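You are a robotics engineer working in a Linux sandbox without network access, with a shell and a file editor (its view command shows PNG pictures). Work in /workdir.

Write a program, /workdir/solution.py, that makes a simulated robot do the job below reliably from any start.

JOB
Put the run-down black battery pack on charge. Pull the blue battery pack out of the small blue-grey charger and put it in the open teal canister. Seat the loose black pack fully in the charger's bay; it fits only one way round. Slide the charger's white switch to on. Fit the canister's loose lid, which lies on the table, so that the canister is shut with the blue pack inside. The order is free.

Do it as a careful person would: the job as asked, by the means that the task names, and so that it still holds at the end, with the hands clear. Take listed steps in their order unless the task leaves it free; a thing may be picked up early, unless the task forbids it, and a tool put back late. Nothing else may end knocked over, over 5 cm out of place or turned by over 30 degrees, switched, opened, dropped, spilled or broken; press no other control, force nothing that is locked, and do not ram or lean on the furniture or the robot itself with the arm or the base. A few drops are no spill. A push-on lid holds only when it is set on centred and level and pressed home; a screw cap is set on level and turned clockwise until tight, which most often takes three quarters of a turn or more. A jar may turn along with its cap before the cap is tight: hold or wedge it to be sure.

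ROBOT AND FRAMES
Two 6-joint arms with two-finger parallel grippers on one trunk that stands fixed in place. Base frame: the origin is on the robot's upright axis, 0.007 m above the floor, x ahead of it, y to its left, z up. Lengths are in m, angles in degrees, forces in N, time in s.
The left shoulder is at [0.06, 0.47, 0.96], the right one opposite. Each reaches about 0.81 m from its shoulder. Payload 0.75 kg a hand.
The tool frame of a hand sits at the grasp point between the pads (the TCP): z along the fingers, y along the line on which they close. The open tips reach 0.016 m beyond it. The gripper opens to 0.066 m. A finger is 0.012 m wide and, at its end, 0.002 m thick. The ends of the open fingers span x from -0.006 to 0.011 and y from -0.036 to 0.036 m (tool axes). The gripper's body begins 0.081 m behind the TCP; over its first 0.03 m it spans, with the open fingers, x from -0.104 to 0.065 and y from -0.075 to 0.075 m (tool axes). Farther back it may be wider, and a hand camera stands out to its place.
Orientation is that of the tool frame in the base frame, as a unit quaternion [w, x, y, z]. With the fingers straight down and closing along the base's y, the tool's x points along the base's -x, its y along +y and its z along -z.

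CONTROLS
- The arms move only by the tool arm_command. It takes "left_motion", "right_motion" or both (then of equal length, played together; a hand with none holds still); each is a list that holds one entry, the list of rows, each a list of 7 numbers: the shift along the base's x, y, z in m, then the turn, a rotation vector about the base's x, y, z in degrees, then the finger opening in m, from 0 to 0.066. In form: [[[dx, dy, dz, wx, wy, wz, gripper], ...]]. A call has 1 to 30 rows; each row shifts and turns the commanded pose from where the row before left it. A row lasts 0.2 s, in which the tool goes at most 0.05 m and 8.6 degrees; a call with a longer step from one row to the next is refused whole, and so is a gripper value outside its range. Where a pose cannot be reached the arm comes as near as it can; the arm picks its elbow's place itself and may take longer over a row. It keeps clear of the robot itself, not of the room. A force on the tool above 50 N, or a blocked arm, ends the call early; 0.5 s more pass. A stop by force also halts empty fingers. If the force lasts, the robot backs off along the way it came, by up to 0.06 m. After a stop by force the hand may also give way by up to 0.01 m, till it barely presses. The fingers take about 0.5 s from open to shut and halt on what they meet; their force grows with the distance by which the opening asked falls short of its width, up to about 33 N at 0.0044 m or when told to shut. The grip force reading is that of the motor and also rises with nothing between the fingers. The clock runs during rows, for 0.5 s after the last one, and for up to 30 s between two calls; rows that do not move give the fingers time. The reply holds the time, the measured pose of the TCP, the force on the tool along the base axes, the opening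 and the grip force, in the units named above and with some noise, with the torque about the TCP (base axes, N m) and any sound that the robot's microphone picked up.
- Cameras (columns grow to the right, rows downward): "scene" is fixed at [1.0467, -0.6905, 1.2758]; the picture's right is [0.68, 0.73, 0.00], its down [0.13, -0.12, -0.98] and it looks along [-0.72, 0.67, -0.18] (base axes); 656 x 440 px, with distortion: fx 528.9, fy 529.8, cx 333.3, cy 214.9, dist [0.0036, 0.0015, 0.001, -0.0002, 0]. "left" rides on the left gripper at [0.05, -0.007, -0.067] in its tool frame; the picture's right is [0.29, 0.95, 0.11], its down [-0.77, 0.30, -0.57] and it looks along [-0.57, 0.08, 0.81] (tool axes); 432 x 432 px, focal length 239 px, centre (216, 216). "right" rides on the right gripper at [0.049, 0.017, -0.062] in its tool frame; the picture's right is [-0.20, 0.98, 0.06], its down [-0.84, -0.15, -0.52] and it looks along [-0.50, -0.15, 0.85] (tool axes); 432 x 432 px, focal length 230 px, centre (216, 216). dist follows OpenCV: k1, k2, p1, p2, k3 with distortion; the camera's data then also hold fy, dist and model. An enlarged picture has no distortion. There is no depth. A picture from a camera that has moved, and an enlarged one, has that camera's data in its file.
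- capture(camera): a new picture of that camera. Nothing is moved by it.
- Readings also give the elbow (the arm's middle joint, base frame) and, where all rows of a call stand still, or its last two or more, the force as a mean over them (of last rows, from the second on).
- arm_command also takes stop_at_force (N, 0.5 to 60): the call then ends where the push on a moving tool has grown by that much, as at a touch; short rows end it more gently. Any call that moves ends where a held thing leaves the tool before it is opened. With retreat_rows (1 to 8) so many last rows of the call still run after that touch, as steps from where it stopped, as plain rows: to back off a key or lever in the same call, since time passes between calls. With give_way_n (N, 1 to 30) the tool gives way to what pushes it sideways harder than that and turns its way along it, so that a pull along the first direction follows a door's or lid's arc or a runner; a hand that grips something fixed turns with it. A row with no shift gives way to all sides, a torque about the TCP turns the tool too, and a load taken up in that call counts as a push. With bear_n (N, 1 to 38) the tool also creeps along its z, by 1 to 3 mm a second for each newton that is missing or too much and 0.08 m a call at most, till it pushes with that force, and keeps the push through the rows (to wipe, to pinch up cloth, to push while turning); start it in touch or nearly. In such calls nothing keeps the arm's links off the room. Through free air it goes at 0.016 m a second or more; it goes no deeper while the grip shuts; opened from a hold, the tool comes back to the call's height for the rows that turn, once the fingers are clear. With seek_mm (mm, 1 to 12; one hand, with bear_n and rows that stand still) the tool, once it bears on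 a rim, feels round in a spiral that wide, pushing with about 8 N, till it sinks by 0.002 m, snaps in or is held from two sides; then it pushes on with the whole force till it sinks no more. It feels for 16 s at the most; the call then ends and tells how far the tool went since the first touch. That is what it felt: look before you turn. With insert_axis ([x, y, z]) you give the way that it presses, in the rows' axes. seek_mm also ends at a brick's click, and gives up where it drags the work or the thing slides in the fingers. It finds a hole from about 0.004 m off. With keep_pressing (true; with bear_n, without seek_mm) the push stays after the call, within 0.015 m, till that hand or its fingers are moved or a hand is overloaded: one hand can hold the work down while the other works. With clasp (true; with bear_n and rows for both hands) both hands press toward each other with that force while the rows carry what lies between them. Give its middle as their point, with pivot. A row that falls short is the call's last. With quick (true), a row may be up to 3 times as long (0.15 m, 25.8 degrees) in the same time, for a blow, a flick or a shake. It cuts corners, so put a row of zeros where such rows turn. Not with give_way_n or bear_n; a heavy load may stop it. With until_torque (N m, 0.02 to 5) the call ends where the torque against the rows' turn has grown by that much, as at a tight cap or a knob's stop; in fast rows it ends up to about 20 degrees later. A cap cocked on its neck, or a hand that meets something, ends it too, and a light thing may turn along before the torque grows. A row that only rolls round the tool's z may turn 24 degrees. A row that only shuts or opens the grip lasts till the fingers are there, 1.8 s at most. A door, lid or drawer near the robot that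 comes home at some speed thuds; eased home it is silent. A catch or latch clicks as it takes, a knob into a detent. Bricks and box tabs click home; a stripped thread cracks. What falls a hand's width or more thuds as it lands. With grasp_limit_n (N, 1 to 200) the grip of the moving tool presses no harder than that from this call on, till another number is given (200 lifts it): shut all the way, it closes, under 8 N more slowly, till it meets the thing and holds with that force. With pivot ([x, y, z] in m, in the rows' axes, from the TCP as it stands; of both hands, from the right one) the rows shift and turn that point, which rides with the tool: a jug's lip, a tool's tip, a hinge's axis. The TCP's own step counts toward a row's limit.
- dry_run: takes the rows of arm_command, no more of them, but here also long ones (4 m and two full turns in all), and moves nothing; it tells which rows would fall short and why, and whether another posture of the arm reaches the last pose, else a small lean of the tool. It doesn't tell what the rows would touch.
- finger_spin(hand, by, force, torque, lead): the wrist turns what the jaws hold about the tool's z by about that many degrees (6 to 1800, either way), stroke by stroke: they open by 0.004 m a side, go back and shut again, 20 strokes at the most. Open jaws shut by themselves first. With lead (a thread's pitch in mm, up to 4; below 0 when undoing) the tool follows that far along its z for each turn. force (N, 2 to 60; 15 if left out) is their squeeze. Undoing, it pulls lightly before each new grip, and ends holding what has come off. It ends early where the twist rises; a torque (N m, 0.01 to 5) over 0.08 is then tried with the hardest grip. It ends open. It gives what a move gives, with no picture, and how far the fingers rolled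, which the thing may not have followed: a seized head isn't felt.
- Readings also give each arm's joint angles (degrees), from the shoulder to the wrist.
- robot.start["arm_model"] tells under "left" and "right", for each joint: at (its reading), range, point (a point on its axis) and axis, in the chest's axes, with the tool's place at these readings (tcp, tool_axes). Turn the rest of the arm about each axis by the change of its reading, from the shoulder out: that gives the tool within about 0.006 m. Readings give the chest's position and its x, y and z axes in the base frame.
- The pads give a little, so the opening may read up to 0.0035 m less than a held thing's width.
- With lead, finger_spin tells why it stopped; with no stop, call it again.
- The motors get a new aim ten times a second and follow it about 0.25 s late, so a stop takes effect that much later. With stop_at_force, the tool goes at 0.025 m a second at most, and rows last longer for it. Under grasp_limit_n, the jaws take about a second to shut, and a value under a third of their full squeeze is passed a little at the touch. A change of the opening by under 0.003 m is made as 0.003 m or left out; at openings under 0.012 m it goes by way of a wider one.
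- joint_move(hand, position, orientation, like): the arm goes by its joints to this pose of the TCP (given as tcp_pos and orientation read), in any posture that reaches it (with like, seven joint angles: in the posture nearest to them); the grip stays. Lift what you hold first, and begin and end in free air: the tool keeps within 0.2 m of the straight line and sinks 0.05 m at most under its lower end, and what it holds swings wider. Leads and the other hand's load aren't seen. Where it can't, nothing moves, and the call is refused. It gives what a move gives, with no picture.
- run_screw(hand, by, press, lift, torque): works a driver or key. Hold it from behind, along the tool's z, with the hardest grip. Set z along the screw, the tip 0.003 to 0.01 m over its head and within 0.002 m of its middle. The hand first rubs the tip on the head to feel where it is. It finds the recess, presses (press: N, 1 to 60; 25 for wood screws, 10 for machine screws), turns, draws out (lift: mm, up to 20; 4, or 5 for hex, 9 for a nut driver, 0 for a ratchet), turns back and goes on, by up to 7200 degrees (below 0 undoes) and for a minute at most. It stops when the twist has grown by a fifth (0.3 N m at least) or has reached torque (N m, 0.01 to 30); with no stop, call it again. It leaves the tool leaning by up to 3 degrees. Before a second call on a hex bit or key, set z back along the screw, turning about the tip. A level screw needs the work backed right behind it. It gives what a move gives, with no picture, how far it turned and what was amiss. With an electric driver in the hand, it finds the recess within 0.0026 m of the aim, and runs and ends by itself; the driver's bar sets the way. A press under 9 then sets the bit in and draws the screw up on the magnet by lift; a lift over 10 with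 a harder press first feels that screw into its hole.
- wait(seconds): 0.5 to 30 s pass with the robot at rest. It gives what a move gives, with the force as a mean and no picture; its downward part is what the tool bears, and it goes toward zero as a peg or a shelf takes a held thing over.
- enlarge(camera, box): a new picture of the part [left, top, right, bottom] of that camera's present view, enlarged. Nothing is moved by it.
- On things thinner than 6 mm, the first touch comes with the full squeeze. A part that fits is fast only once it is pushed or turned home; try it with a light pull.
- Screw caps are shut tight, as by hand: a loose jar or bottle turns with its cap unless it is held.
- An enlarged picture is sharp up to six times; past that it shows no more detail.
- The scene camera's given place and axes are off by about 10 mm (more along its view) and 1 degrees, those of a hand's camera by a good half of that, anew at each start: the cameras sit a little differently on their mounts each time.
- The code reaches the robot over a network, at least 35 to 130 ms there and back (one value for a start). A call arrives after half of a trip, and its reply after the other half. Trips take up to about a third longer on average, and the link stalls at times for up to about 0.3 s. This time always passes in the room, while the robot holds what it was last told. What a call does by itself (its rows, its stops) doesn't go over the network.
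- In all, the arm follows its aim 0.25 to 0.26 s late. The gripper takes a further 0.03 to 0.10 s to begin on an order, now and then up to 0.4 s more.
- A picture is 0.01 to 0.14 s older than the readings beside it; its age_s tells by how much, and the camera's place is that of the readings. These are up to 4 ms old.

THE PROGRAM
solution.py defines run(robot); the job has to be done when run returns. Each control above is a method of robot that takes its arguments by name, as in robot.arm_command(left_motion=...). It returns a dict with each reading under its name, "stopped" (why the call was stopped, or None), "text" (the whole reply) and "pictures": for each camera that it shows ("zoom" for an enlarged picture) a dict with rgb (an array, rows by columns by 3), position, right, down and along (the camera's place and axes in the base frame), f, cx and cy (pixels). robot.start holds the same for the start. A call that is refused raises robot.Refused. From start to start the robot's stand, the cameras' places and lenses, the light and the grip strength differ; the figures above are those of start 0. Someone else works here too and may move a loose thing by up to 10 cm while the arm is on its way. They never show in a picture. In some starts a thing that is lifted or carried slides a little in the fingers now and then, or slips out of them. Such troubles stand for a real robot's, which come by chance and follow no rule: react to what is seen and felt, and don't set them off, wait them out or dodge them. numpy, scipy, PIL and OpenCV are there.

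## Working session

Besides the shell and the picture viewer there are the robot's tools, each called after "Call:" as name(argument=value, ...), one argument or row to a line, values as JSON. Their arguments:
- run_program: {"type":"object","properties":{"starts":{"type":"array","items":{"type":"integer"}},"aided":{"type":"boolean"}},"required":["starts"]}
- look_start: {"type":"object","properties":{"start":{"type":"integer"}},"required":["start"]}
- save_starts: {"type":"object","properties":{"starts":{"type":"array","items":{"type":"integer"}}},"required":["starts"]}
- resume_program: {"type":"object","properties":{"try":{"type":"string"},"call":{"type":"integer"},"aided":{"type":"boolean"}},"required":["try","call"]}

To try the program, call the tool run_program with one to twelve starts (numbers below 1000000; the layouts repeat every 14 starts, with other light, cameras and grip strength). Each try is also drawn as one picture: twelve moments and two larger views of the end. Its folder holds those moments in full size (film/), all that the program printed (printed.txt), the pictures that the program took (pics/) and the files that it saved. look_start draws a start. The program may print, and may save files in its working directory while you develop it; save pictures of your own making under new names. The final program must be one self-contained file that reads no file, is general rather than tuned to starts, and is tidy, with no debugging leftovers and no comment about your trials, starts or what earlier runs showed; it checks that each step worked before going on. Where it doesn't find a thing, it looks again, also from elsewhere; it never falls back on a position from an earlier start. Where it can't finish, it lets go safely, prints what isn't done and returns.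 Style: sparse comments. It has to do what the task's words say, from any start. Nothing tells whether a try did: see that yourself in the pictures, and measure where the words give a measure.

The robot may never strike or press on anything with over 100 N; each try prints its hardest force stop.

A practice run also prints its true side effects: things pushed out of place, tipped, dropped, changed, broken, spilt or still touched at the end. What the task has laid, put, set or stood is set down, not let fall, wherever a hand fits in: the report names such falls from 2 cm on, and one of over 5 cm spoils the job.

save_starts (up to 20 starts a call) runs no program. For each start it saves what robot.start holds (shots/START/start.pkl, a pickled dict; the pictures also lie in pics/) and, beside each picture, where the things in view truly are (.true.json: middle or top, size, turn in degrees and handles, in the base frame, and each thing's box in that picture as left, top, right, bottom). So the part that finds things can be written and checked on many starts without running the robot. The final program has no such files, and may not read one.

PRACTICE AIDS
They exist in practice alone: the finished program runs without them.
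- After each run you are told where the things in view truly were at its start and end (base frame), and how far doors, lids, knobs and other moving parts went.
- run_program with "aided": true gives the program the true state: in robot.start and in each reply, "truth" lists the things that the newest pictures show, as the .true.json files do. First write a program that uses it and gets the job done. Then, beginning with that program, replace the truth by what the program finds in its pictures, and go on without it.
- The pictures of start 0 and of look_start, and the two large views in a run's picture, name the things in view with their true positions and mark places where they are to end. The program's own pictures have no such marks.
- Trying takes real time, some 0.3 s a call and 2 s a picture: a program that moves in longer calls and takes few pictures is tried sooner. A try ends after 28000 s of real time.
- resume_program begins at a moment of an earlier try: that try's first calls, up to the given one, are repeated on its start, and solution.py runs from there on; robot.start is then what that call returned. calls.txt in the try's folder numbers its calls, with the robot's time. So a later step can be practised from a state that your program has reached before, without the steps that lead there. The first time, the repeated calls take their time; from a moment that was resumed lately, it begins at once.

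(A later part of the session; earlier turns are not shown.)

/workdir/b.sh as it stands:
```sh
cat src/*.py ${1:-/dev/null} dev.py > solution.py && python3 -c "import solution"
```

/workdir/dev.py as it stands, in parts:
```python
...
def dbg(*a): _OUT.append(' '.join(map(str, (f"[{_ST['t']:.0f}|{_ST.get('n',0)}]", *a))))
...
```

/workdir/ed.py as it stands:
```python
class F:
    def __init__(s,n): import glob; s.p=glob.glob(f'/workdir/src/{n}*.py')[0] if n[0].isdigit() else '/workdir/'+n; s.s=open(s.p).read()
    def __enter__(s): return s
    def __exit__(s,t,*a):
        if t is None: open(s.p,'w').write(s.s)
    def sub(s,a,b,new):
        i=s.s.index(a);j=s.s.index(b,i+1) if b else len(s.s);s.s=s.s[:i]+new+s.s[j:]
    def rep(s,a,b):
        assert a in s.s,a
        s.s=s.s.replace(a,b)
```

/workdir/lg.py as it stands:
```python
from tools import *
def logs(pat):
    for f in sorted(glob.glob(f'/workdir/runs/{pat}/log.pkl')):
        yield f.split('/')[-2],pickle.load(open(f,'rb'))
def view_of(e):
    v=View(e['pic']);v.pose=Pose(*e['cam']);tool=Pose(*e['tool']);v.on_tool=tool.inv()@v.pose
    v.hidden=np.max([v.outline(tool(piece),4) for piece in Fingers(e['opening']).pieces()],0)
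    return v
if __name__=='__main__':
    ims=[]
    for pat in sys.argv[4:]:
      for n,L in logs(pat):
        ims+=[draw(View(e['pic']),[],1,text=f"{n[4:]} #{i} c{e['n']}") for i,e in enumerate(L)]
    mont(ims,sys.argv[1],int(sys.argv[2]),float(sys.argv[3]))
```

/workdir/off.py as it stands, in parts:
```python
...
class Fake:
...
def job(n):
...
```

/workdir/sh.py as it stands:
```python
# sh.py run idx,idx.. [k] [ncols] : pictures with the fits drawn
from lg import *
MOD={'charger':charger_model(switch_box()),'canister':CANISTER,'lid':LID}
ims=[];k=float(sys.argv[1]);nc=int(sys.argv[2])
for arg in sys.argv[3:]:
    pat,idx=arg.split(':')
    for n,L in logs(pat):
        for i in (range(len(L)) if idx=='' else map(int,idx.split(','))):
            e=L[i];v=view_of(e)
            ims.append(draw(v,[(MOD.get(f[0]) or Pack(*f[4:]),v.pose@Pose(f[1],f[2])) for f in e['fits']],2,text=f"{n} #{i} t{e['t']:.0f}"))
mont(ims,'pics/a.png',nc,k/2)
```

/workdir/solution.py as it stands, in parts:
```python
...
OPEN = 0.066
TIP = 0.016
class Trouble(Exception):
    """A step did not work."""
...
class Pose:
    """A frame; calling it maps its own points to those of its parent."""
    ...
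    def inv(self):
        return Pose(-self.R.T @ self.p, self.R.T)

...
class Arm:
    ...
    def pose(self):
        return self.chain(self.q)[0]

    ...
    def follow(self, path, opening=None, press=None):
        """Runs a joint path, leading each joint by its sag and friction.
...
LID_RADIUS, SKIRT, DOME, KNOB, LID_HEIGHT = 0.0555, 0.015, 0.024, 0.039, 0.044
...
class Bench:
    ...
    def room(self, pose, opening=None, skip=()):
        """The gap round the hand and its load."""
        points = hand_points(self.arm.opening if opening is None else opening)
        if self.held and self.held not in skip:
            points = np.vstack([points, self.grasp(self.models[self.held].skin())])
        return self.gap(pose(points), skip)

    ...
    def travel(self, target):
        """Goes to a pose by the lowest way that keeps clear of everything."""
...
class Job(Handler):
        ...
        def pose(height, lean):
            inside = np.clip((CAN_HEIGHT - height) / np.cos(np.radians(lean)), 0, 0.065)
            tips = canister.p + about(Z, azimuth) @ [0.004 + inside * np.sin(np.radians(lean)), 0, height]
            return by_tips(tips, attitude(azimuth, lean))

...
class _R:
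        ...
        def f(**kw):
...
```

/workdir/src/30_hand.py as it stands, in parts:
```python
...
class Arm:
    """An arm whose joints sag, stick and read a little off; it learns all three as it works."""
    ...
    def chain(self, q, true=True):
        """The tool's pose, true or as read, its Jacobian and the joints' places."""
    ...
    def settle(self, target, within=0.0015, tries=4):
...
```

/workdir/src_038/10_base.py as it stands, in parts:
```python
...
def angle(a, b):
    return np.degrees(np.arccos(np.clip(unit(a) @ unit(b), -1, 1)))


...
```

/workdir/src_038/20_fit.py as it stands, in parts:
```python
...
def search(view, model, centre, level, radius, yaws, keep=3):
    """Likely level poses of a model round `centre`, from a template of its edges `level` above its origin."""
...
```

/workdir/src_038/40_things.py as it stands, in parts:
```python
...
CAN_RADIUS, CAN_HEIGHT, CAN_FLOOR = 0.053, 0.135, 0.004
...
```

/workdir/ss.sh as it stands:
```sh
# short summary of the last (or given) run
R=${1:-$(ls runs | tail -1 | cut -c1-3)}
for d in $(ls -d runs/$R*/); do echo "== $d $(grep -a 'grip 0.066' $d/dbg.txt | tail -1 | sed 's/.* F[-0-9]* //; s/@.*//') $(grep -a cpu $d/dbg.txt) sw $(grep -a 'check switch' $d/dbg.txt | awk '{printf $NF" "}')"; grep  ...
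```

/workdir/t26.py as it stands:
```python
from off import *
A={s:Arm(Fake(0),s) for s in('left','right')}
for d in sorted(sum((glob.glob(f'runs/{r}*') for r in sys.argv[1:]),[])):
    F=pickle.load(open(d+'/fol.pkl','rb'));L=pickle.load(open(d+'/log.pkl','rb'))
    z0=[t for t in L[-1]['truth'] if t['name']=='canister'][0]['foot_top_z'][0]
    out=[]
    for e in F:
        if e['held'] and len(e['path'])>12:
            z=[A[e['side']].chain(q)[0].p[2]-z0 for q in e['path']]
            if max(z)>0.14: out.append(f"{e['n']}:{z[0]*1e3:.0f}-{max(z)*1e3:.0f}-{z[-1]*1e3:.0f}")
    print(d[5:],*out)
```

```bash
cd /workdir && cat > t27.py <<'E'
from off import *
A={s:Arm(Fake(0),s) for s in('left','right')}
for d,n in (('038_start46',111),('045_start32',65),('045_start32',165),('038_start49',122)):
    F=pickle.load(open(f'runs/{d}/fol.pkl','rb'));L=pickle.load(open(f'runs/{d}/log.pkl','rb'))
    c=[t for t in L[-1]['truth'] if t['name']=='canister'][0];c=np.r_[c['centre'][:2],c['foot_top_z'][0]]
    e=[e for e in F if e['n']==n][0];a=A[e['side']]
    print(d,n,len(e['path']))
    for q in [e['q0'],*e['path'][5::6],e['path'][-1]]:
        T=a.chain(q)[0];print('   ',np.degrees(q).round().astype(int),((T.p-c)*1e3).round().astype(int),round(angle(T.R[:,2],-Z)))
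E
python3 t27.py
```

```text
038_start46 111 36
    [ 27  55  31  13  55 162] [187 -22  55] 41
    [ 27  53  24  13  65 163] [175 -25 113] 41
    [ 27  37  25  15  81 162] [ 94 -48 260] 41
    [ 27  22  25  18  96 161] [ -8 -88 369] 40
    [ 27  18  34  19  92 159] [-11 -86 361] 40
    [ 27   9  64  20  72 152] [ -6 -81 285] 41
    [ 27   4  82  21  60 148] [-17 -90 229] 40
    [ 27   4  82  21  60 148] [-17 -90 229] 40
045_start32 65 31
    [ 24  28  71   8  79 120] [  15 -143   50] 8
    [ 26  24  60   8  90 128] [   5 -127  145] 10
    [ 36   9  31   8 116 162] [-137 -130  400] 25
    [ 38   8  24   8 120 170] [-164 -134  427] 28
    [ 38  24  25   7 109 168] [-64 -57 321] 23
    [ 38  37  26   6 100 166] [ -4 -11 212] 18
    [ 38  38  26   6 100 166] [ -2 -10 208] 18
045_start32 165 24
    [ 28  55  31   9  56 168] [182 -21  50] 39
    [ 28  47  24   8  71 170] [147 -30 162] 39
    [ 35  33  27   9  82 170] [ 41  -5 279] 39
    [ 41  20  29   9  93 170] [-63 -14 364] 39
    [ 41  16  43  10  83 168] [-58  -5 335] 39
    [ 41  16  43  10  83 168] [-58  -5 335] 39
038_start49 122 39
    [  6  20  86  10  44 159] [170  49  60] 30
    [  6  22  67   9  61 161] [192  43 140] 31
    [  6  26  38   7  87 165] [177  47 259] 31
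    [  7  25  35   7  91 166] [161  43 282] 30
    [ 11  11  55   7  84 166] [107  11 286] 31
    [ 17  -7  82   7  75 166] [ 18 -14 266] 31
    [ 22 -20 102   7  69 166] [-53 -19 230] 31
    [ 22 -22 105   6  68 166] [-64 -19 223] 31
```

```bash
cd /workdir && python3 - <<'E'
from ed import F
with F('50') as f:
    f.rep("for pose in (arm.pose, target)], (-np.inf, None)","for pose in (arm.pose, target)], []")
    f.rep("        ends, best = [","        ends, ways = [")
    f.rep('''            best = max(best, (spare, path), key=lambda option: option[0])
''','''            ways.append((min(spare, 0) - 0.06 * max(pose.p[2] for pose in poses), spare, path))
''')
    f.rep('''        if best[0] < -0.02:
            raise Trouble("the way is not clear")
        arm.follow(best[1])''','''        _, spare, path = max(ways, key=lambda way: way[0])
        if spare < -0.02:
            raise Trouble("the way is not clear")
        arm.follow(path)''')
E
./b.sh; cat > t28.py <<'E'
from off import *
import solution as S
for d,n,name in (('038_start46',111,'lid'),('045_start32',65,None),('038_start49',122,'lid'),('038_start41',113,'lid')):
    F=pickle.load(open(f'runs/{d}/fol.pkl','rb'));L=pickle.load(open(f'runs/{d}/log.pkl','rb'))
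    e=[e for e in F if e['n']==n][0];j=job(int(d.split('start')[1])%14);a=j.arm=[a for a in j.arms if a.side==e['side']][0]
    a.q=e['q0'];a.adrift=False;a.opening=0.02 if name else OPEN
    if name:
        j.held=name;j.table.known.discard(name);T=a.pose;j.grasp=T.inv()@Pose(T([0.0014,0,TIP-0.008])-KNOB*Z)
    def fo(path): 
        P=[a.chain(q)[0] for q in path];print(d,'peak',round((max(p.p[2] for p in P)-j.table.height)*1e3),'room',[round(j.room(p)*1e3) for p in P[::3]])
    a.follow=fo;t0=time.time();j.travel(a.chain(e['path'][-1])[0]);print('  %.1fs'%(time.time()-t0))
E
python3 t28.py
```

```text
038_start46 peak 234 room [23, 59, 47, 45, 44, 52, 55, 53, 50]
  0.5s
045_start32 peak 208 room [26, 37, 71, 90, 74, 54, 57]
  0.2s
038_start49 peak 236 room [27, 41, 78, 74, 55, 52, 56, 53, 46, 42]
  0.2s
038_start41 peak 236 room [16, 35, 45, 46, 54, 56, 51, 49]
  0.2s
```

```bash
cd /workdir; ./b.sh
```

```text
(no output)
```

Call:
run_program(
  starts=[52,53,54,55,56,57,58,59,60,61],
  aided=true,
)

```text
start 52: the program ran to its end; ended at 251 s after 135 calls; force stops 0; side effects: none; picture: runs/046_start52/film.png
truly, at the start (base frame, m): battery charger middle [0.551, -0.164, 0.925], turned -91.0 degrees; blue battery pack middle [0.571, -0.164, 0.955], turned -91.0 degrees; canister middle [0.413, -0.002, 0.974], turned -91.0 degrees; black battery pack middle [0.377, -0.254, 0.921], turned -74.0 degrees; charger bay top [0.571, -0.164, 0.94], turned -91.0 degrees; charger switch middle [0.523, -0.175, 0.943], slid to 0.0 (shut 0.0, open 0.014); battery charger cord middle [0.535, -0.378, 0.918]; battery charger plug middle [0.596, -0.485, 0.946], turned -91.0 degrees; wooden word sign middle [0.612, 0.628, 0.954],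 turned -38.0 degrees
truly, at the end (base frame, m): battery charger middle [0.546, -0.163, 0.925], turned -92.0 degrees; canister middle [0.412, -0.001, 0.974], turned -91.0 degrees; black battery pack middle [0.566, -0.163, 0.955], turned -92.0 degrees; charger bay top [0.566, -0.164, 0.94], turned -92.0 degrees; charger switch middle [0.518, -0.188, 0.943], slid to 0.014 (shut 0.0, open 0.014); battery charger cord middle [0.532, -0.377, 0.918]; battery charger plug middle [0.596, -0.485, 0.946], turned -91.0 degrees; wooden word sign middle [0.612, 0.628, 0.954], turned -38.0 degrees
truly, parts that move: charger switch slides from 0 (shut) to 14 (open) mm: 0 at the start, 0 to 14 on the way, 14 at the end

start 53: the program ran to its end; ended at 236 s after 129 calls; force stops 0; side effects: none; picture: runs/046_start53/film.png
truly, at the start (base frame, m): battery charger middle [0.616, -0.27, 0.915], turned -97.0 degrees; blue battery pack middle [0.636, -0.272, 0.945], turned -97.0 degrees; canister middle [0.496, -0.094, 0.964], turned -97.0 degrees; black battery pack middle [0.441, -0.31, 0.911], turned -96.0 degrees; charger bay top [0.636, -0.272, 0.93], turned -97.0 degrees; charger switch middle [0.587, -0.278, 0.933], slid to 0.0 (shut 0.0, open 0.014); wooden word sign middle [0.681, 0.46, 0.944], turned -48.0 degrees
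truly, at the end (base frame, m): battery charger middle [0.612, -0.272, 0.915], turned -97.0 degrees; canister middle [0.494, -0.096, 0.964], turned -98.0 degrees; black battery pack middle [0.631, -0.274, 0.945], turned -97.0 degrees; charger bay top [0.631, -0.274, 0.93], turned -97.0 degrees; charger switch middle [0.581, -0.294, 0.933], slid to 0.014 (shut 0.0, open 0.014); battery charger cord middle [0.574, -0.482, 0.908]; wooden word sign middle [0.681, 0.46, 0.944], turned -48.0 degrees
truly, parts that move: charger switch slides from 0 (shut) to 14 (open) mm: 0 at the start, 0 to 14 on the way, 14 at the end; pig spring turns from -25 (shut) to 25 (open) degrees: -0 at the start, -0 to -0 on the way, -0 at the end; yellow pig body turns from -22 (shut) to 22 (open) degrees: 0 at the start, 0 to 0 on the way, 0 at the end

start 54: the program ran to its end; ended at 234 s after 137 calls; force stops 0; side effects: none; picture: runs/046_start54/film.png
truly, at the start (base frame, m): battery charger middle [0.557, -0.184, 0.929], turned -91.0 degrees; blue battery pack middle [0.577, -0.184, 0.959], turned -91.0 degrees; canister middle [0.42, -0.021, 0.977], turned -91.0 degrees; black battery pack middle [0.383, -0.269, 0.925], turned -89.0 degrees; charger bay top [0.577, -0.184, 0.944], turned -91.0 degrees; charger switch middle [0.528, -0.195, 0.947], slid to 0.0 (shut 0.0, open 0.014); battery charger cord middle [0.538, -0.397, 0.922]; battery charger plug middle [0.599, -0.505, 0.95], turned -91.0 degrees; wooden word sign middle [0.592, 0.607, 0.955], turned -97.0 degrees
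truly, at the end (base frame, m): battery charger middle [0.556, -0.181, 0.929], turned -93.0 degrees; canister middle [0.42, -0.02, 0.977], turned -91.0 degrees; black battery pack middle [0.576, -0.182, 0.959], turned -94.0 degrees; charger bay top [0.576, -0.182, 0.944], turned -93.0 degrees; charger switch middle [0.527, -0.206, 0.947], slid to 0.014 (shut 0.0, open 0.014); battery charger cord middle [0.538, -0.396, 0.922]; battery charger plug middle [0.599, -0.505, 0.95], turned -91.0 degrees; wooden word sign middle [0.592, 0.607, 0.955], turned -97.0 degrees
truly, parts that move: charger switch slides from 0 (shut) to 14 (open) mm: 0 at the start, 0 to 14 on the way, 14 at the end; pig spring turns from -25 (shut) to 25 (open) degrees: -0 at the start, -0 to -0 on the way, -0 at the end; yellow pig body turns from -22 (shut) to 22 (open) degrees: 0 at the start, 0 to 0 on the way, 0 at the end

start 55: the program ran to its end; ended at 262 s after 138 calls; force stops 0; side effects: none; picture: runs/046_start55/film.png
truly, at the start (base frame, m): battery charger middle [0.612, -0.272, 0.912], turned -97.0 degrees; blue battery pack middle [0.632, -0.274, 0.941], turned -97.0 degrees; canister middle [0.491, -0.097, 0.96], turned -97.0 degrees; black battery pack middle [0.406, -0.326, 0.908], turned -91.0 degrees; charger bay top [0.632, -0.274, 0.927], turned -97.0 degrees; charger switch middle [0.583, -0.28, 0.93], slid to 0.0 (shut 0.0, open 0.014)
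truly, at the end (base frame, m): battery charger middle [0.608, -0.27, 0.912], turned -97.0 degrees; canister middle [0.491, -0.097, 0.96], turned -97.0 degrees; black battery pack middle [0.628, -0.273, 0.942], turned -97.0 degrees; charger bay top [0.628, -0.273, 0.927], turned -97.0 degrees; charger switch middle [0.577, -0.293, 0.93], slid to 0.014 (shut 0.0, open 0.014); battery charger cord middle [0.572, -0.482, 0.905]
truly, parts that move: charger switch slides from 0 (shut) to 14 (open) mm: 0 at the start, 0 to 14 on the way, 14 at the end; pig spring turns from -25 (shut) to 25 (open) degrees: -0 at the start, -0 to -0 on the way, -0 at the end; yellow pig body turns from -22 (shut) to 22 (open) degrees: 0 at the start, 0 to 0 on the way, 0 at the end

start 56: the program ran to its end; ended at 306 s after 170 calls; force stops 0; side effects: none; picture: runs/046_start56/film.png
truly, at the start (base frame, m): battery charger middle [0.597, 0.165, 0.912], turned -95.0 degrees; blue battery pack middle [0.617, 0.164, 0.941], turned -95.0 degrees; canister middle [0.471, 0.337, 0.96], turned -95.0 degrees; black battery pack middle [0.389, 0.108, 0.908], turned -112.0 degrees; charger bay top [0.617, 0.164, 0.927], turned -95.0 degrees; charger switch middle [0.568, 0.156, 0.93], slid to 0.0 (shut 0.0, open 0.014)
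truly, at the end (base frame, m): battery charger middle [0.592, 0.168, 0.912], turned -93.0 degrees; canister middle [0.474, 0.34, 0.96], turned -95.0 degrees; black battery pack middle [0.612, 0.167, 0.942], turned -93.0 degrees; charger bay top [0.612, 0.167, 0.927], turned -93.0 degrees; charger switch middle [0.563, 0.144, 0.93], slid to 0.014 (shut 0.0, open 0.014); lid middle [0.474, 0.34, 1.036], turned -112.0 degrees
truly, parts that move: charger switch slides from 0 (shut) to 14 (open) mm: 0 at the start, 0 to 14 on the way, 14 at the end

start 57: the program ran to its end; ended at 236 s after 124 calls; force stops 0; side effects: none; picture: runs/046_start57/film.png
truly, at the start (base frame, m): battery charger middle [0.59, -0.219, 0.911], turned -96.0 degrees; blue battery pack middle [0.61, -0.221, 0.941], turned -96.0 degrees; canister middle [0.468, -0.045, 0.96], turned -96.0 degrees; black battery pack middle [0.423, -0.259, 0.907], turned -95.0 degrees; charger bay top [0.61, -0.221, 0.926], turned -96.0 degrees; charger switch middle [0.56, -0.228, 0.929], slid to 0.0 (shut 0.0, open 0.014); wooden word sign middle [0.642, 0.509, 0.943], turned -109.0 degrees
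truly, at the end (base frame, m): battery charger middle [0.591, -0.22, 0.911], turned -96.0 degrees; canister middle [0.47, -0.042, 0.96], turned -96.0 degrees; black battery pack middle [0.611, -0.222, 0.941], turned -97.0 degrees; charger bay top [0.611, -0.222, 0.926], turned -96.0 degrees; charger switch middle [0.561, -0.243, 0.929], slid to 0.014 (shut 0.0, open 0.014); wooden word sign middle [0.642, 0.509, 0.943], turned -109.0 degrees; battery charger cord middle [0.553, -0.431, 0.904]; battery charger plug middle [0.604, -0.543, 0.932], turned -96.0 degrees
truly, parts that move: charger switch slides from 0 (shut) to 14 (open) mm: 0 at the start, 0 to 14 on the way, 14 at the end; pig spring turns from -25 (shut) to 25 (open) degrees: -0 at the start, -0 to -0 on the way, -0 at the end; yellow pig body turns from -22 (shut) to 22 (open) degrees: 0 at the start, 0 to 0 on the way, 0 at the end

start 58: the program ran to its end; ended at 357 s after 232 calls; force stops 0; side effects: none; picture: runs/046_start58/film.png
truly, at the start (base frame, m): battery charger middle [0.574, -0.164, 0.916], turned -90.0 degrees; blue battery pack middle [0.594, -0.164, 0.945], turned -90.0 degrees; canister middle [0.433, -0.004, 0.964], turned -90.0 degrees; black battery pack middle [0.38, -0.26, 0.912], turned -107.0 degrees; charger bay top [0.594, -0.164, 0.931], turned -90.0 degrees; charger switch middle [0.546, -0.176, 0.934], slid to 0.0 (shut 0.0, open 0.014); battery charger cord middle [0.561, -0.378, 0.909]; battery charger plug middle [0.625, -0.484, 0.937], turned -90.0 degrees; wooden word sign middle [0.642, 0.596, 0.943], turned -68.0 degrees
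truly, at the end (base frame, m): battery charger middle [0.572, -0.166, 0.916], turned -90.0 degrees; canister middle [0.432, -0.002, 0.964], turned -90.0 degrees; black battery pack middle [0.592, -0.166, 0.946], turned -90.0 degrees; charger bay top [0.592, -0.166, 0.931], turned -90.0 degrees; charger switch middle [0.544, -0.192, 0.934], slid to 0.014 (shut 0.0, open 0.014); battery charger cord middle [0.56, -0.38, 0.909]; battery charger plug middle [0.625, -0.484, 0.937], turned -90.0 degrees; wooden word sign middle [0.642, 0.596, 0.943], turned -68.0 degrees
truly, parts that move: charger switch slides from 0 (shut) to 14 (open) mm: 0 at the start, 0 to 14 on the way, 14 at the end; pig spring turns from -25 (shut) to 25 (open) degrees: -0 at the start, -0 to -0 on the way, -0 at the end; yellow pig body turns from -22 (shut) to 22 (open) degrees: 0 at the start, 0 to 0 on the way, 0 at the end

start 59: the program ran to its end; ended at 277 s after 146 calls; force stops 0; side effects: none; picture: runs/046_start59/film.png
truly, at the start (base frame, m): battery charger middle [0.594, -0.115, 0.922], turned -86.0 degrees; blue battery pack middle [0.614, -0.114, 0.952], turned -86.0 degrees; canister middle [0.443, 0.035, 0.971], turned -86.0 degrees; black battery pack middle [0.414, -0.192, 0.918], turned -80.0 degrees; charger bay top [0.614, -0.114, 0.937], turned -86.0 degrees; charger switch middle [0.567, -0.129, 0.94], slid to 0.0 (shut 0.0, open 0.014); wooden word sign middle [0.485, 0.64, 0.947], turned -64.0 degrees; battery charger cord middle [0.596, -0.329, 0.915]; battery charger plug middle [0.667, -0.431, 0.943], turned -86.0 degrees
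truly, at the end (base frame, m): battery charger middle [0.583, -0.118, 0.922], turned -85.0 degrees; canister middle [0.444, 0.039, 0.971], turned -86.0 degrees; black battery pack middle [0.603, -0.116, 0.952], turned -85.0 degrees; charger bay top [0.603, -0.116, 0.937], turned -85.0 degrees; charger switch middle [0.558, -0.146, 0.94], slid to 0.014 (shut 0.0, open 0.014); wooden word sign middle [0.485, 0.64, 0.947], turned -64.0 degrees; battery charger cord middle [0.591, -0.331, 0.915]; tall metal bird middle [0.784, 0.408, 1.331], turned -107.0 degrees
truly, parts that move: charger switch slides from 0 (shut) to 14 (open) mm: 0 at the start, 0 to 14 on the way, 14 at the end; pig spring turns from -25 (shut) to 25 (open) degrees: -0 at the start, -0 to -0 on the way, -0 at the end; yellow pig body turns from -22 (shut) to 22 (open) degrees: 0 at the start, 0 to 0 on the way, 0 at the end

start 60: the program ran to its end; ended at 281 s after 143 calls; force stops 0; side effects: none; picture: runs/046_start60/film.png
truly, at the start (base frame, m): battery charger middle [0.611, -0.273, 0.918], turned -95.0 degrees; blue battery pack middle [0.631, -0.274, 0.947], turned -95.0 degrees; canister middle [0.485, -0.101, 0.966], turned -95.0 degrees; black battery pack middle [0.44, -0.34, 0.914], turned -110.0 degrees; charger bay top [0.631, -0.274, 0.933], turned -95.0 degrees; charger switch middle [0.582, -0.282, 0.936], slid to 0.0 (shut 0.0, open 0.014)
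truly, at the end (base frame, m): battery charger middle [0.608, -0.274, 0.918], turned -95.0 degrees; canister middle [0.485, -0.101, 0.966], turned -94.0 degrees; black battery pack middle [0.628, -0.276, 0.948], turned -96.0 degrees; charger bay top [0.628, -0.276, 0.933], turned -95.0 degrees; charger switch middle [0.577, -0.297, 0.936], slid to 0.014 (shut 0.0, open 0.014); battery charger cord middle [0.578, -0.486, 0.911]
truly, parts that move: charger switch slides from 0 (shut) to 14 (open) mm: 0 at the start, 0 to 14 on the way, 14 at the end; pig spring turns from -25 (shut) to 25 (open) degrees: -0 at the start, -0 to -0 on the way, -0 at the end; yellow pig body turns from -22 (shut) to 22 (open) degrees: 0 at the start, 0 to 0 on the way, 0 at the end

start 61: the program ran to its end; ended at 294 s after 150 calls; force stops 0; side effects: none; picture: runs/046_start61/film.png
truly, at the start (base frame, m): battery charger middle [0.611, 0.121, 0.916], turned -84.0 degrees; blue battery pack middle [0.631, 0.124, 0.945], turned -84.0 degrees; canister middle [0.454, 0.265, 0.964], turned -84.0 degrees; black battery pack middle [0.438, 0.0, 0.912], turned -71.0 degrees; charger bay top [0.631, 0.124, 0.931], turned -84.0 degrees; charger switch middle [0.584, 0.106, 0.934], slid to 0.0 (shut 0.0, open 0.014); lid middle [0.599, 0.345, 0.919], turned -60.0 degrees
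truly, at the end (base frame, m): battery charger middle [0.608, 0.122, 0.916], turned -83.0 degrees; canister middle [0.456, 0.26, 0.964], turned -83.0 degrees; black battery pack middle [0.628, 0.124, 0.946], turned -82.0 degrees; charger bay top [0.628, 0.124, 0.931], turned -83.0 degrees; charger switch middle [0.584, 0.092, 0.934], slid to 0.014 (shut 0.0, open 0.014); lid middle [0.456, 0.26, 1.04], turned -70.0 degrees
truly, parts that move: charger switch slides from 0 (shut) to 14 (open) mm: 0 at the start, 0 to 14 on the way, 14 at the end; yellow pig body turns from -22 (shut) to 22 (open) degrees: 0 at the start, 0 to 0 on the way, 0 at the end
```

```bash
cd /workdir && ./ss.sh 046 150 8; for d in runs/046*; do echo -n "$d: "; grep -a -A1 "heard: snap" $d/dbg.txt | grep -av "heard\|^--" | awk '{printf $2" "$3" "$4" "$7" "$8"; "}'; echo; done; python3 t26.py 046
```

```text
== runs/046_start52/ [ 0  0 75] yaw -6 tilt 0/0  [251|135] cpu 20.9 pics 32 sw 0.014 
== runs/046_start53/ [ 0  0 75] yaw 16 tilt 0/0  [236|129] cpu 17.7 pics 28 sw 0.014 
== runs/046_start54/ [ 0  0 76] yaw 22 tilt 0/0  [234|137] cpu 17.3 pics 28 sw 0.014 
== runs/046_start55/ [ 0  0 76] yaw 15 tilt 0/0  [262|138] cpu 17.2 pics 30 sw 0.014 
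[130|63] TROUBLE the fingers missed the black pack
== runs/046_start56/ [ 0  0 76] yaw -17 tilt 0/0  [306|170] cpu 23.3 pics 35 sw 0.014 
[73|40] TROUBLE the blue pack does not come out
== runs/046_start57/ [ 0  0 75] yaw 15 tilt 0/0  [236|124] cpu 16.3 pics 25 sw 0.012 
== runs/046_start58/ [ 0  0 76] yaw 49 tilt 0/0  [357|232] cpu 22.5 pics 41 sw 0.014 
[256|161] TROUBLE the lid has caught on the rim
[310|207] TROUBLE the lid has caught on the rim
== runs/046_start59/ [ 0  0 75] yaw 11 tilt 0/0  [277|146] cpu 23.2 pics 29 sw 0.014 
== runs/046_start60/ [ 0  0 76] yaw -39 tilt 0/0  [281|143] cpu 21.5 pics 27 sw 0.014 
== runs/046_start61/ [ 0  0 76] yaw 13 tilt 0/0  [294|150] cpu 29.2 pics 37 sw 0.014 
[42|17] look#8 black : black 0.82/-1[ -7 -23 -2] PERCH t16
runs/046_start52: bear 14 o45.1 lat-3 F9; bear 14 o20.3 lat-8 F4; 
runs/046_start53: bear 34 o45.0 lat-9 F21; touch_down 0.3 o20.0 F11 [; 
runs/046_start54: bear 36 o0.0 lat18 F31; touch_down -0.8 o19.5 F15 [; 
runs/046_start55: bear 34 o44.8 lat-1 F23; touch_down -0.8 o19.8 F14 [; 
runs/046_start56: pressmove 20 [ -0.2] o41.1; bear 43 o0.0 lat18 F35; bear 14 o19.8 lat4 F11; 
runs/046_start57: bear 28 o44.8 lat2 F20; touch_down -1.3 o19.8 F14 [; 
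runs/046_start58: bear 36 o0.0 lat6 F26; bear 14 o19.8 lat-16 F3; 
runs/046_start59: bear 43 o0.0 lat6 F32; touch_down 0.5 o20.0 F11 [; 
runs/046_start60: bear 43 o0.0 lat-2 F31; touch_down -0.0 o19.8 F15 [; 
runs/046_start61: bear 34 o44.7 lat25 F30; bear 22 o19.7 lat3 F15; 
046_start52 48:52-211-211 57:76-210-210 118:68-223-220
046_start53 43:54-212-212 53:75-210-210 113:72-234-232
046_start54 43:54-211-211 53:77-211-211 119:72-230-226
046_start55 46:55-212-212 53:76-211-211 120:73-229-223
046_start56 73:60-216-209 80:74-209-209 147:58-241-219
046_start57 41:52-239-209 48:75-209-209 106:66-241-232
046_start58 42:57-242-212 52:77-212-212 125:71-238-238
046_start59 43:42-227-197 53:79-192-192 128:79-245-232
046_start60 42:54-208-208 52:73-207-207 127:63-225-218
046_start61 67:54-211-211 74:76-211-211 128:74-232-230
```

```bash
cd /workdir && rm -rf src_046; cp -r src src_046; c() { awk -F'[|\\]]' -v a=$2 -v b=$3 '$2>=a && $2<=b' runs/046_start$1/dbg.txt | tr -s ' ' | sed 's/@.*//' | cut -c1-${4:-130}; }; c 55 55 72; echo; c 61 0 21; echo; c 58 122 228 110 | grep -av "lift\|bear 0 "
```

```text
[109|55] grip 0.066 o65.8 z1095.4 L18 F8 [ 4 15 -51] yaw 15 tilt 90/0 
[109|56] look#12 canis : canis 1.00/1[-3 -3 3] lid 0.97/0[-2 -3 3] black 0.88/1[-3 -3 2]
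[109|56] check blue_is_inside True
[109|56] STEP seat_black
[126|60] look#13 black : black 0.99/12[-2 0 0]
[129|62] settle [0 1 0] o65.8 z920.1 L30 F7 [-271 -81 -4] yaw 26 tilt 0/0 
[130|63] grip 0 o0.0 z919.4 L30 F6 [-271 -81 -4] yaw 26 tilt 0/0 
[130|63] TROUBLE the fingers missed the black pack
[132|64] grip 0.006 o6.0 z919.5 L30 F1 [-271 -81 -4] yaw 26 tilt 0/0 
[134|65] lift 0.03 o6.0 z951.3 L31 F-9 [-271 -81 -4] yaw 26 tilt 0/0 
[136|66] grip 0.066 o66.0 z951.2 L31 F0 [-271 -81 -4] yaw 26 tilt 0/0 
[136|66] STEP seat_black
[136|67] look#14 black : black 0.85/5[-2 -1 1]
[142|69] look#15 black : black 0.97/1[-2 -2 0]
[145|71] look#16 black : black 0.95/4[-2 -1 0]

[11|4] look#0 charg : charg 0.81/2[-6 -1 -2]
[11|5] look#1 canis : charg 0.81/1[-6 0 -5] canis 0.91/1[-7 -5 -2]
[11|6] look#2 lid : canis 0.91/0[-7 -5 -2] charg 0.82/0[-8 0 -3] lid 0.95/0[-10 -2 -2]
[11|7] look#3 black : canis 0.91/0[-8 -5 -2] charg 0.82/0[-9 0 -2] lid 0.92/0[-10 -2 -2]
[22|9] look#4 black : 
[26|11] look#5 black : 
[30|13] look#6 black : canis 0.90/8[ -3 -13 -6]
[35|15] look#7 black : black 0.82/1[-12 -14 -6]
[42|17] look#8 black : black 0.82/-1[ -7 -23 -2] PERCH t16
[42|17] STEP pull_blue
[47|19] look#9 charg : charg 0.87/3[-10 -6 -5]
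[51|21] settle [ 0 1 -1] o61.5 z944.3 L46 F1 [20 1 29] yaw 0 tilt 0/0 

[211|122] settle [ 0 -2 -2][-1 -1 -2][ 1 -1 2][2 0 2] o41.9 z943.7 L30 F-2 [142 54 -45] yaw 57 tilt 0/0 
[212|123] grip 0 o19.8 z943.6 L30 F0 [137 51 -45] yaw 57 tilt 0/0 
[214|125] look#22 : HELD 0.89 d[ 0.1 2.7 -1.5] r[-3.6 -0.6 -2.1] tilt 4/0
[218|127] look#23 canis : HELD 0.88 d[-0.1 0.2 0.1] r[-0.2 -0.1 -0.1] tilt 0/4 canis 0.96/2[-10 2 -1]
[220|129] look#24 : HELD 0.90 d[ 0.3 -0.1 -0.1] r[ 0.1 -0.1 0.1] tilt 1/3
[221|130] settle [-1 0 1] o19.8 z1087.2 L31 F10 [-4 -3 99] yaw 45 tilt 3/0 
[224|131] touch_down 12.9 o19.8 z1078.1 L33 F13 [-5 -2 90] yaw 45 tilt 4/0 
[225|132] bear 6 o19.8 z1076.9 L33 lat-0 F1 [-5 -3 88] yaw 45 tilt 4/1 
[225|133] look#25 : HELD 0.90 d[-0.9 0. -0.1] r[-0.1 -1.2 0.1] tilt 1/4
[228|136] settle [0 1 2][0 0 0] o19.8 z1082.3 L33 F-13 [-4 -4 94] yaw 45 tilt 3/0 
[230|137] touch_down 12.2 o19.8 z1077.3 L34 F13 [-5 -3 89] yaw 45 tilt 3/0 
[231|138] bear 10 o19.8 z1076.1 L34 lat11 F11 [-6 -2 88] yaw 45 tilt 3/0 
[231|139] look#26 : HELD 0.90 d[-0.8 0. -0.9] r[-0.1 -1.3 0.1] tilt 1/3
[234|141] settle [ 0 -1 0] o19.8 z1082.2 L34 F-6 [-4 -5 94] yaw 45 tilt 3/0 
[236|142] touch_down 12.8 o19.8 z1078.0 L36 F13 [-5 -5 90] yaw 45 tilt 3/0 
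[237|143] bear 10 o19.8 z1076.6 L35 lat9 F9 [-5 -5 88] yaw 45 tilt 3/1 
[237|144] look#27 : HELD 0.89 d[-1.4 0.2 -0.6] r[-0.4 -2.4 -0. ] tilt 1/3
[242|148] settle [0 2 2][ 0 1 -1][0 0 0] o19.8 z1082.4 L36 F-3 [-4 -4 95] yaw 46 tilt 3/0 
[244|149] touch_down 11.8 o19.8 z1077.0 L38 F13 [-5 -5 89] yaw 45 tilt 3/0 
[245|150] bear 14 o19.8 z1075.2 L38 lat6 F10 [-6 -4 88] yaw 45 tilt 4/0 
[245|151] look#28 : HELD 0.89 d[-1.3 0.2 -1.2] r[-0.3 -2.5 0.1] tilt 1/4
[248|153] settle [0 0 0] o19.8 z1081.4 L39 F7 [-4 -5 94] yaw 46 tilt 3/0 
[250|154] touch_down 11.9 o19.8 z1077.1 L40 F11 [-5 -5 90] yaw 45 tilt 4/0 
[251|155] bear 14 o19.8 z1074.9 L40 lat0 F7 [-5 -4 88] yaw 46 tilt 4/0 
[251|156] look#29 : HELD 0.89 d[-1.2 0.1 -1.1] r[-0.2 -2.2 0.1] tilt 1/4
[256|161] settle [ 0 -2 6][ 0 -2 3][-1 -1 0][0 0 0] o19.8 z1081.7 L41 F9 [-4 -7 94] yaw 47 tilt 3/0 
[256|161] TROUBLE the lid has caught on the rim
[257|162] grip 0 o19.8 z1081.6 L41 F8 [-4 -7 94] yaw 47 tilt 3/0 
[260|163] STEP shut_canister
[262|165] look#30 canis : HELD 0.89 d[-0.2 -0.2 -0. ] r[ 0.2 -0.2 0.2] tilt 0/3 canis 0.98/3[-8 -1 -1]
[265|167] look#31 : HELD 0.90 d[0.2 0.1 0. ] r[-0.1 0.1 -0.1] tilt 0/3
[266|168] settle [-1 -1 -1] o19.8 z1084.8 L41 F8 [-4 -6 97] yaw 47 tilt 3/0 
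[269|169] touch_down 11.6 o19.8 z1075.9 L42 F11 [-5 -6 88] yaw 47 tilt 3/0 
[270|170] bear 6 o19.8 z1075.9 L42 lat13 F11 [-5 -6 88] yaw 47 tilt 3/0 
[270|171] look#32 : HELD 0.90 d[-1. 0.2 -1. ] r[-0.3 -1.9 -0. ] tilt 1/3
[275|176] settle [ 2 -3 4][-1 2 -4][ 1 -1 2][1 0 0] o19.8 z1081.2 L43 F6 [-4 -6 93] yaw 47 tilt 3/0 
[277|177] touch_down 10.1 o19.8 z1074.4 L45 F8 [-2 -7 88] yaw 47 tilt 5/0 
[278|178] bear 10 o19.8 z1074.0 L45 lat2 F6 [-2 -6 87] yaw 47 tilt 6/0 
[278|179] look#33 : HELD 0.89 d[-1.9 0.2 -2.2] r[-0.5 -4.8 0.2] tilt 3/6
[283|183] settle [ 0 0 -1][1 0 3][ 0 0 -1] o19.8 z1079.3 L48 F-6 [-4 -6 92] yaw 48 tilt 3/0 
[285|184] touch_down 10.3 o19.8 z1074.6 L49 F17 [-3 -7 87] yaw 48 tilt 4/1 
[286|185] bear 10 o19.8 z1074.3 L49 lat5 F8 [-4 -7 88] yaw 48 tilt 5/0 
[286|186] look#34 : HELD 0.88 d[-1.3 -0.3 -1.1] r[ 0. -2.4 0.4] tilt 2/5 charg 0.87/8[-8 1 -2]
[292|191] settle [0 1 0][ 0 0 -2][ 2 -1 1][0 0 0] o19.8 z1079.5 L50 F2 [-5 -4 93] yaw 50 tilt 1/0 
[294|192] touch_down 10.5 o19.8 z1074.8 L52 F18 [-4 -6 89] yaw 50 tilt 2/0 
[295|193] bear 14 o19.8 z1074.5 L52 lat19 F19 [-5 -6 89] yaw 49 tilt 3/0 
[295|194] look#35 : HELD 0.87 d[-0.7 -0.2 -1. ] r[-0. -1.7 0.2] tilt 1/3 charg 0.84/4[-8 1 -2]
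[301|199] settle [-2 0 0][ 1 -1 -1][-1 0 1][0 0 0] o19.8 z1079.6 L52 F-8 [-4 -5 93] yaw 49 tilt 1/0 
[303|200] touch_down 10.6 o19.8 z1075.0 L54 F17 [-3 -5 89] yaw 48 tilt 2/0 
[304|201] bear 14 o19.8 z1074.4 L53 lat11 F16 [-3 -5 88] yaw 48 tilt 3/0 
[304|202] look#36 : HELD 0.85 d[-0.7 0. -0.7] r[-0.1 -1.8 0.1] tilt 2/3 charg 0.84/2[-8 2 -2]
[310|207] settle [-1 -1 -2][-1 -1 -2][ 0 0 -2][ 0 0 -1] o19.8 z1078.6 L53 F-8 [-4 -3 92] yaw 49 tilt 1/0 
[310|207] TROUBLE the lid has caught on the rim
[311|208] grip 0 o19.8 z1078.6 L54 F-8 [-4 -3 92] yaw 49 tilt 1/0 
[313|209] STEP shut_canister
[316|211] look#37 canis : HELD 0.85 d[-0.1 0.2 -0.1] r[-0.1 -0.2 -0.1] tilt 0/1 canis 0.92/3[-6 -1 -2] charg 0
[320|213] look#38 : HELD 0.85 d[-0.1 -0.3 0.3] r[0.2 0. 0.2] tilt 0/1 charg 0.87/1[-8 1 -2]
[323|215] settle [-1 0 -2][ 0 -1 0] o19.8 z1082.3 L54 F-7 [-1 -2 97] yaw 49 tilt 1/0 
[325|216] touch_down 10.5 o19.8 z1072.2 L56 F16 [-1 -4 86] yaw 48 tilt 3/0 
[326|217] bear 6 o19.8 z1072.3 L56 lat5 F6 [ 0 -4 87] yaw 48 tilt 4/0 
[326|218] look#39 : HELD 0.83 d[-0.6 -0.3 -2.7] r[-0.2 -6. 0.7] tilt 5/4 charg 0.86/1[-8 1 -2]
[332|221] touch_down 1.2 o19.8 z1062.9 L56 F10 [ 1 -1 77] yaw 49 tilt 3/1 
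[333|222] bear 10 o19.8 z1062.5 L55 lat-7 F4 [ 0 -2 77] yaw 50 tilt 3/0 
[333|223] look#40 : HELD 0.85 d[ 0.3 -0.1 0.1] r[0.1 0.1 0.1] tilt 5/3 charg 0.85/0[-8 1 -2]
[335|224] !! heard: snap
[335|224] bear 14 o19.8 z1061.2 L55 lat-16 F3 [ 0 -1 76] yaw 50 tilt 1/0 
[336|225] bear 4 o19.8 z1060.9 L54 lat-14 F-4 [ 0 0 76] yaw 49 tilt 1/0 
[337|226] grip 0.0308 o30.7 z1060.1 L54 F-5 [ 0 0 76] yaw 49 tilt 0/0 
```

```bash
cd /workdir && cat > t29.py <<'E'
from lg import *
import re
for pat in sys.argv[1:]:
  for n,L in logs(pat+'*'):
    txt=open(f'runs/{n}/dbg.txt').read().split('STEP shut_canister')[-1 if False else 1]
    m=re.search(r'look#\d+  :  HELD.*\n.*settle.*F-?\d+ (\[[^\]]*\]) yaw \S+ tilt (\d+)',txt)
    for i,e in enumerate(L):
        f={x[0]:x for x in e['fits']}
        if 'canister' in f and 'lid' in f and 0.015<e['opening']<0.0212 and e['t']>150 and e['fits'][0][0]=='lid':
            cam=Pose(*e['cam']);C=cam@Pose(*f['canister'][1:3]);D=cam@Pose(*f['lid'][1:3])
            T={t['name']:t for t in e['truth']}
            true=np.add(T['canister']['centre'],[0,0,.0675])-T['lid']['centre']
            print(n,i,'rim err',((C(CAN_HEIGHT*Z)-D(0.022*Z)-true)*1e3).round().astype(int),'rim-foot',((C(CAN_HEIGHT*Z)-C.p)[:2]*1e3).round().astype(int),'landed',m and m.groups());break
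E
python3 t29.py 037 038 046
```

```text
Traceback (most recent call last):
  File "/workdir/t29.py", line 5, in <module>
    txt=open(f'runs/{n}/dbg.txt').read().split('STEP shut_canister')[-1 if False else 1]
        ~~~~~~~~~~~~~~~~~~~~~~~~~~~~~~~~~~~~~~~~~~~~~~~~~~~~~~~~~~~~^^^^^^^^^^^^^^^^^^^^
IndexError: list index out of range
```

```bash
cd /workdir && sed -i "s/\[-1 if False else 1\]/[1:2]; txt=txt[0] if txt else ''/" t29.py && python3 t29.py 037 038 046
```

```text
037_start37 39 rim err [-1  3  0] rim-foot [0 0] landed ('[  0  -4 102]', '1')
037_start38 28 rim err [ 2  6 -1] rim-foot [0 0] landed ('[-3 -2 96]', '1')
037_start39 23 rim err [-2  1  1] rim-foot [-1  0] landed ('[ 0 -1 97]', '1')
037_start40 27 rim err [ 2 -1  1] rim-foot [0 0] landed ('[ 0 -1 98]', '1')
037_start41 41 rim err [-1  0  0] rim-foot [ 0 -1] landed ('[-1  2 95]', '0')
037_start42 28 rim err [0 0 1] rim-foot [0 0] landed ('[-2 -1 95]', '0')
037_start43 22 rim err [0 0 0] rim-foot [-2 -1] landed ('[ 0  2 97]', '1')
037_start44 26 rim err [-1  0 -1] rim-foot [0 0] landed ('[-1 -1 97]', '1')
037_start45 23 rim err [11  6 -6] rim-foot [ 0 -1] landed ('[ 3  3 98]', '2')
038_start36 28 rim err [3 1 1] rim-foot [0 0] landed ('[ 0 -1 98]', '1')
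038_start41 26 rim err [0 0 0] rim-foot [0 0] landed ('[-1  0 98]', '1')
038_start46 23 rim err [ 0 -1  2] rim-foot [0 0] landed ('[-1  1 99]', '1')
038_start47 30 rim err [-1  0 -3] rim-foot [0 1] landed ('[-2 -1 94]', '0')
038_start48 26 rim err [0 1 1] rim-foot [-1  0] landed None
038_start49 26 rim err [ 0  1 -1] rim-foot [0 0] landed ('[-1  0 97]', '0')
038_start50 28 rim err [-1  1  0] rim-foot [0 0] landed ('[ 1 -1 99]', '1')
038_start51 24 rim err [-3 -2  2] rim-foot [ 0 -1] landed ('[-1 -3 99]', '0')
046_start52 29 rim err [ 2  3 -1] rim-foot [ 0 -1] landed ('[ 1  0 96]', '1')
046_start53 25 rim err [ 0 -2  0] rim-foot [0 0] landed ('[ 0  1 97]', '1')
046_start54 25 rim err [-2 -2  2] rim-foot [-1 -1] landed ('[-1 -1 97]', '1')
046_start55 27 rim err [0 0 0] rim-foot [0 0] landed ('[-1  1 99]', '1')
046_start56 31 rim err [0 0 0] rim-foot [0 0] landed ('[ 0 -2 95]', '0')
046_start57 22 rim err [-1  0  0] rim-foot [0 0] landed ('[ 0  0 98]', '1')
046_start58 23 rim err [-7 -5  2] rim-foot [0 0] landed ('[-4 -3 99]', '3')
046_start59 26 rim err [6 8 0] rim-foot [0 0] landed ('[ 0 -2 96]', '2')
046_start60 24 rim err [0 0 0] rim-foot [-1 -1] landed ('[-1  0 96]', '1')
046_start61 33 rim err [-1  2  1] rim-foot [1 0] landed ('[-2 -3 94]', '1')
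```

```bash
cd /workdir && python3 sh.py 1.5 3 046_start58:23,30,37
```

```text
(no output)
```

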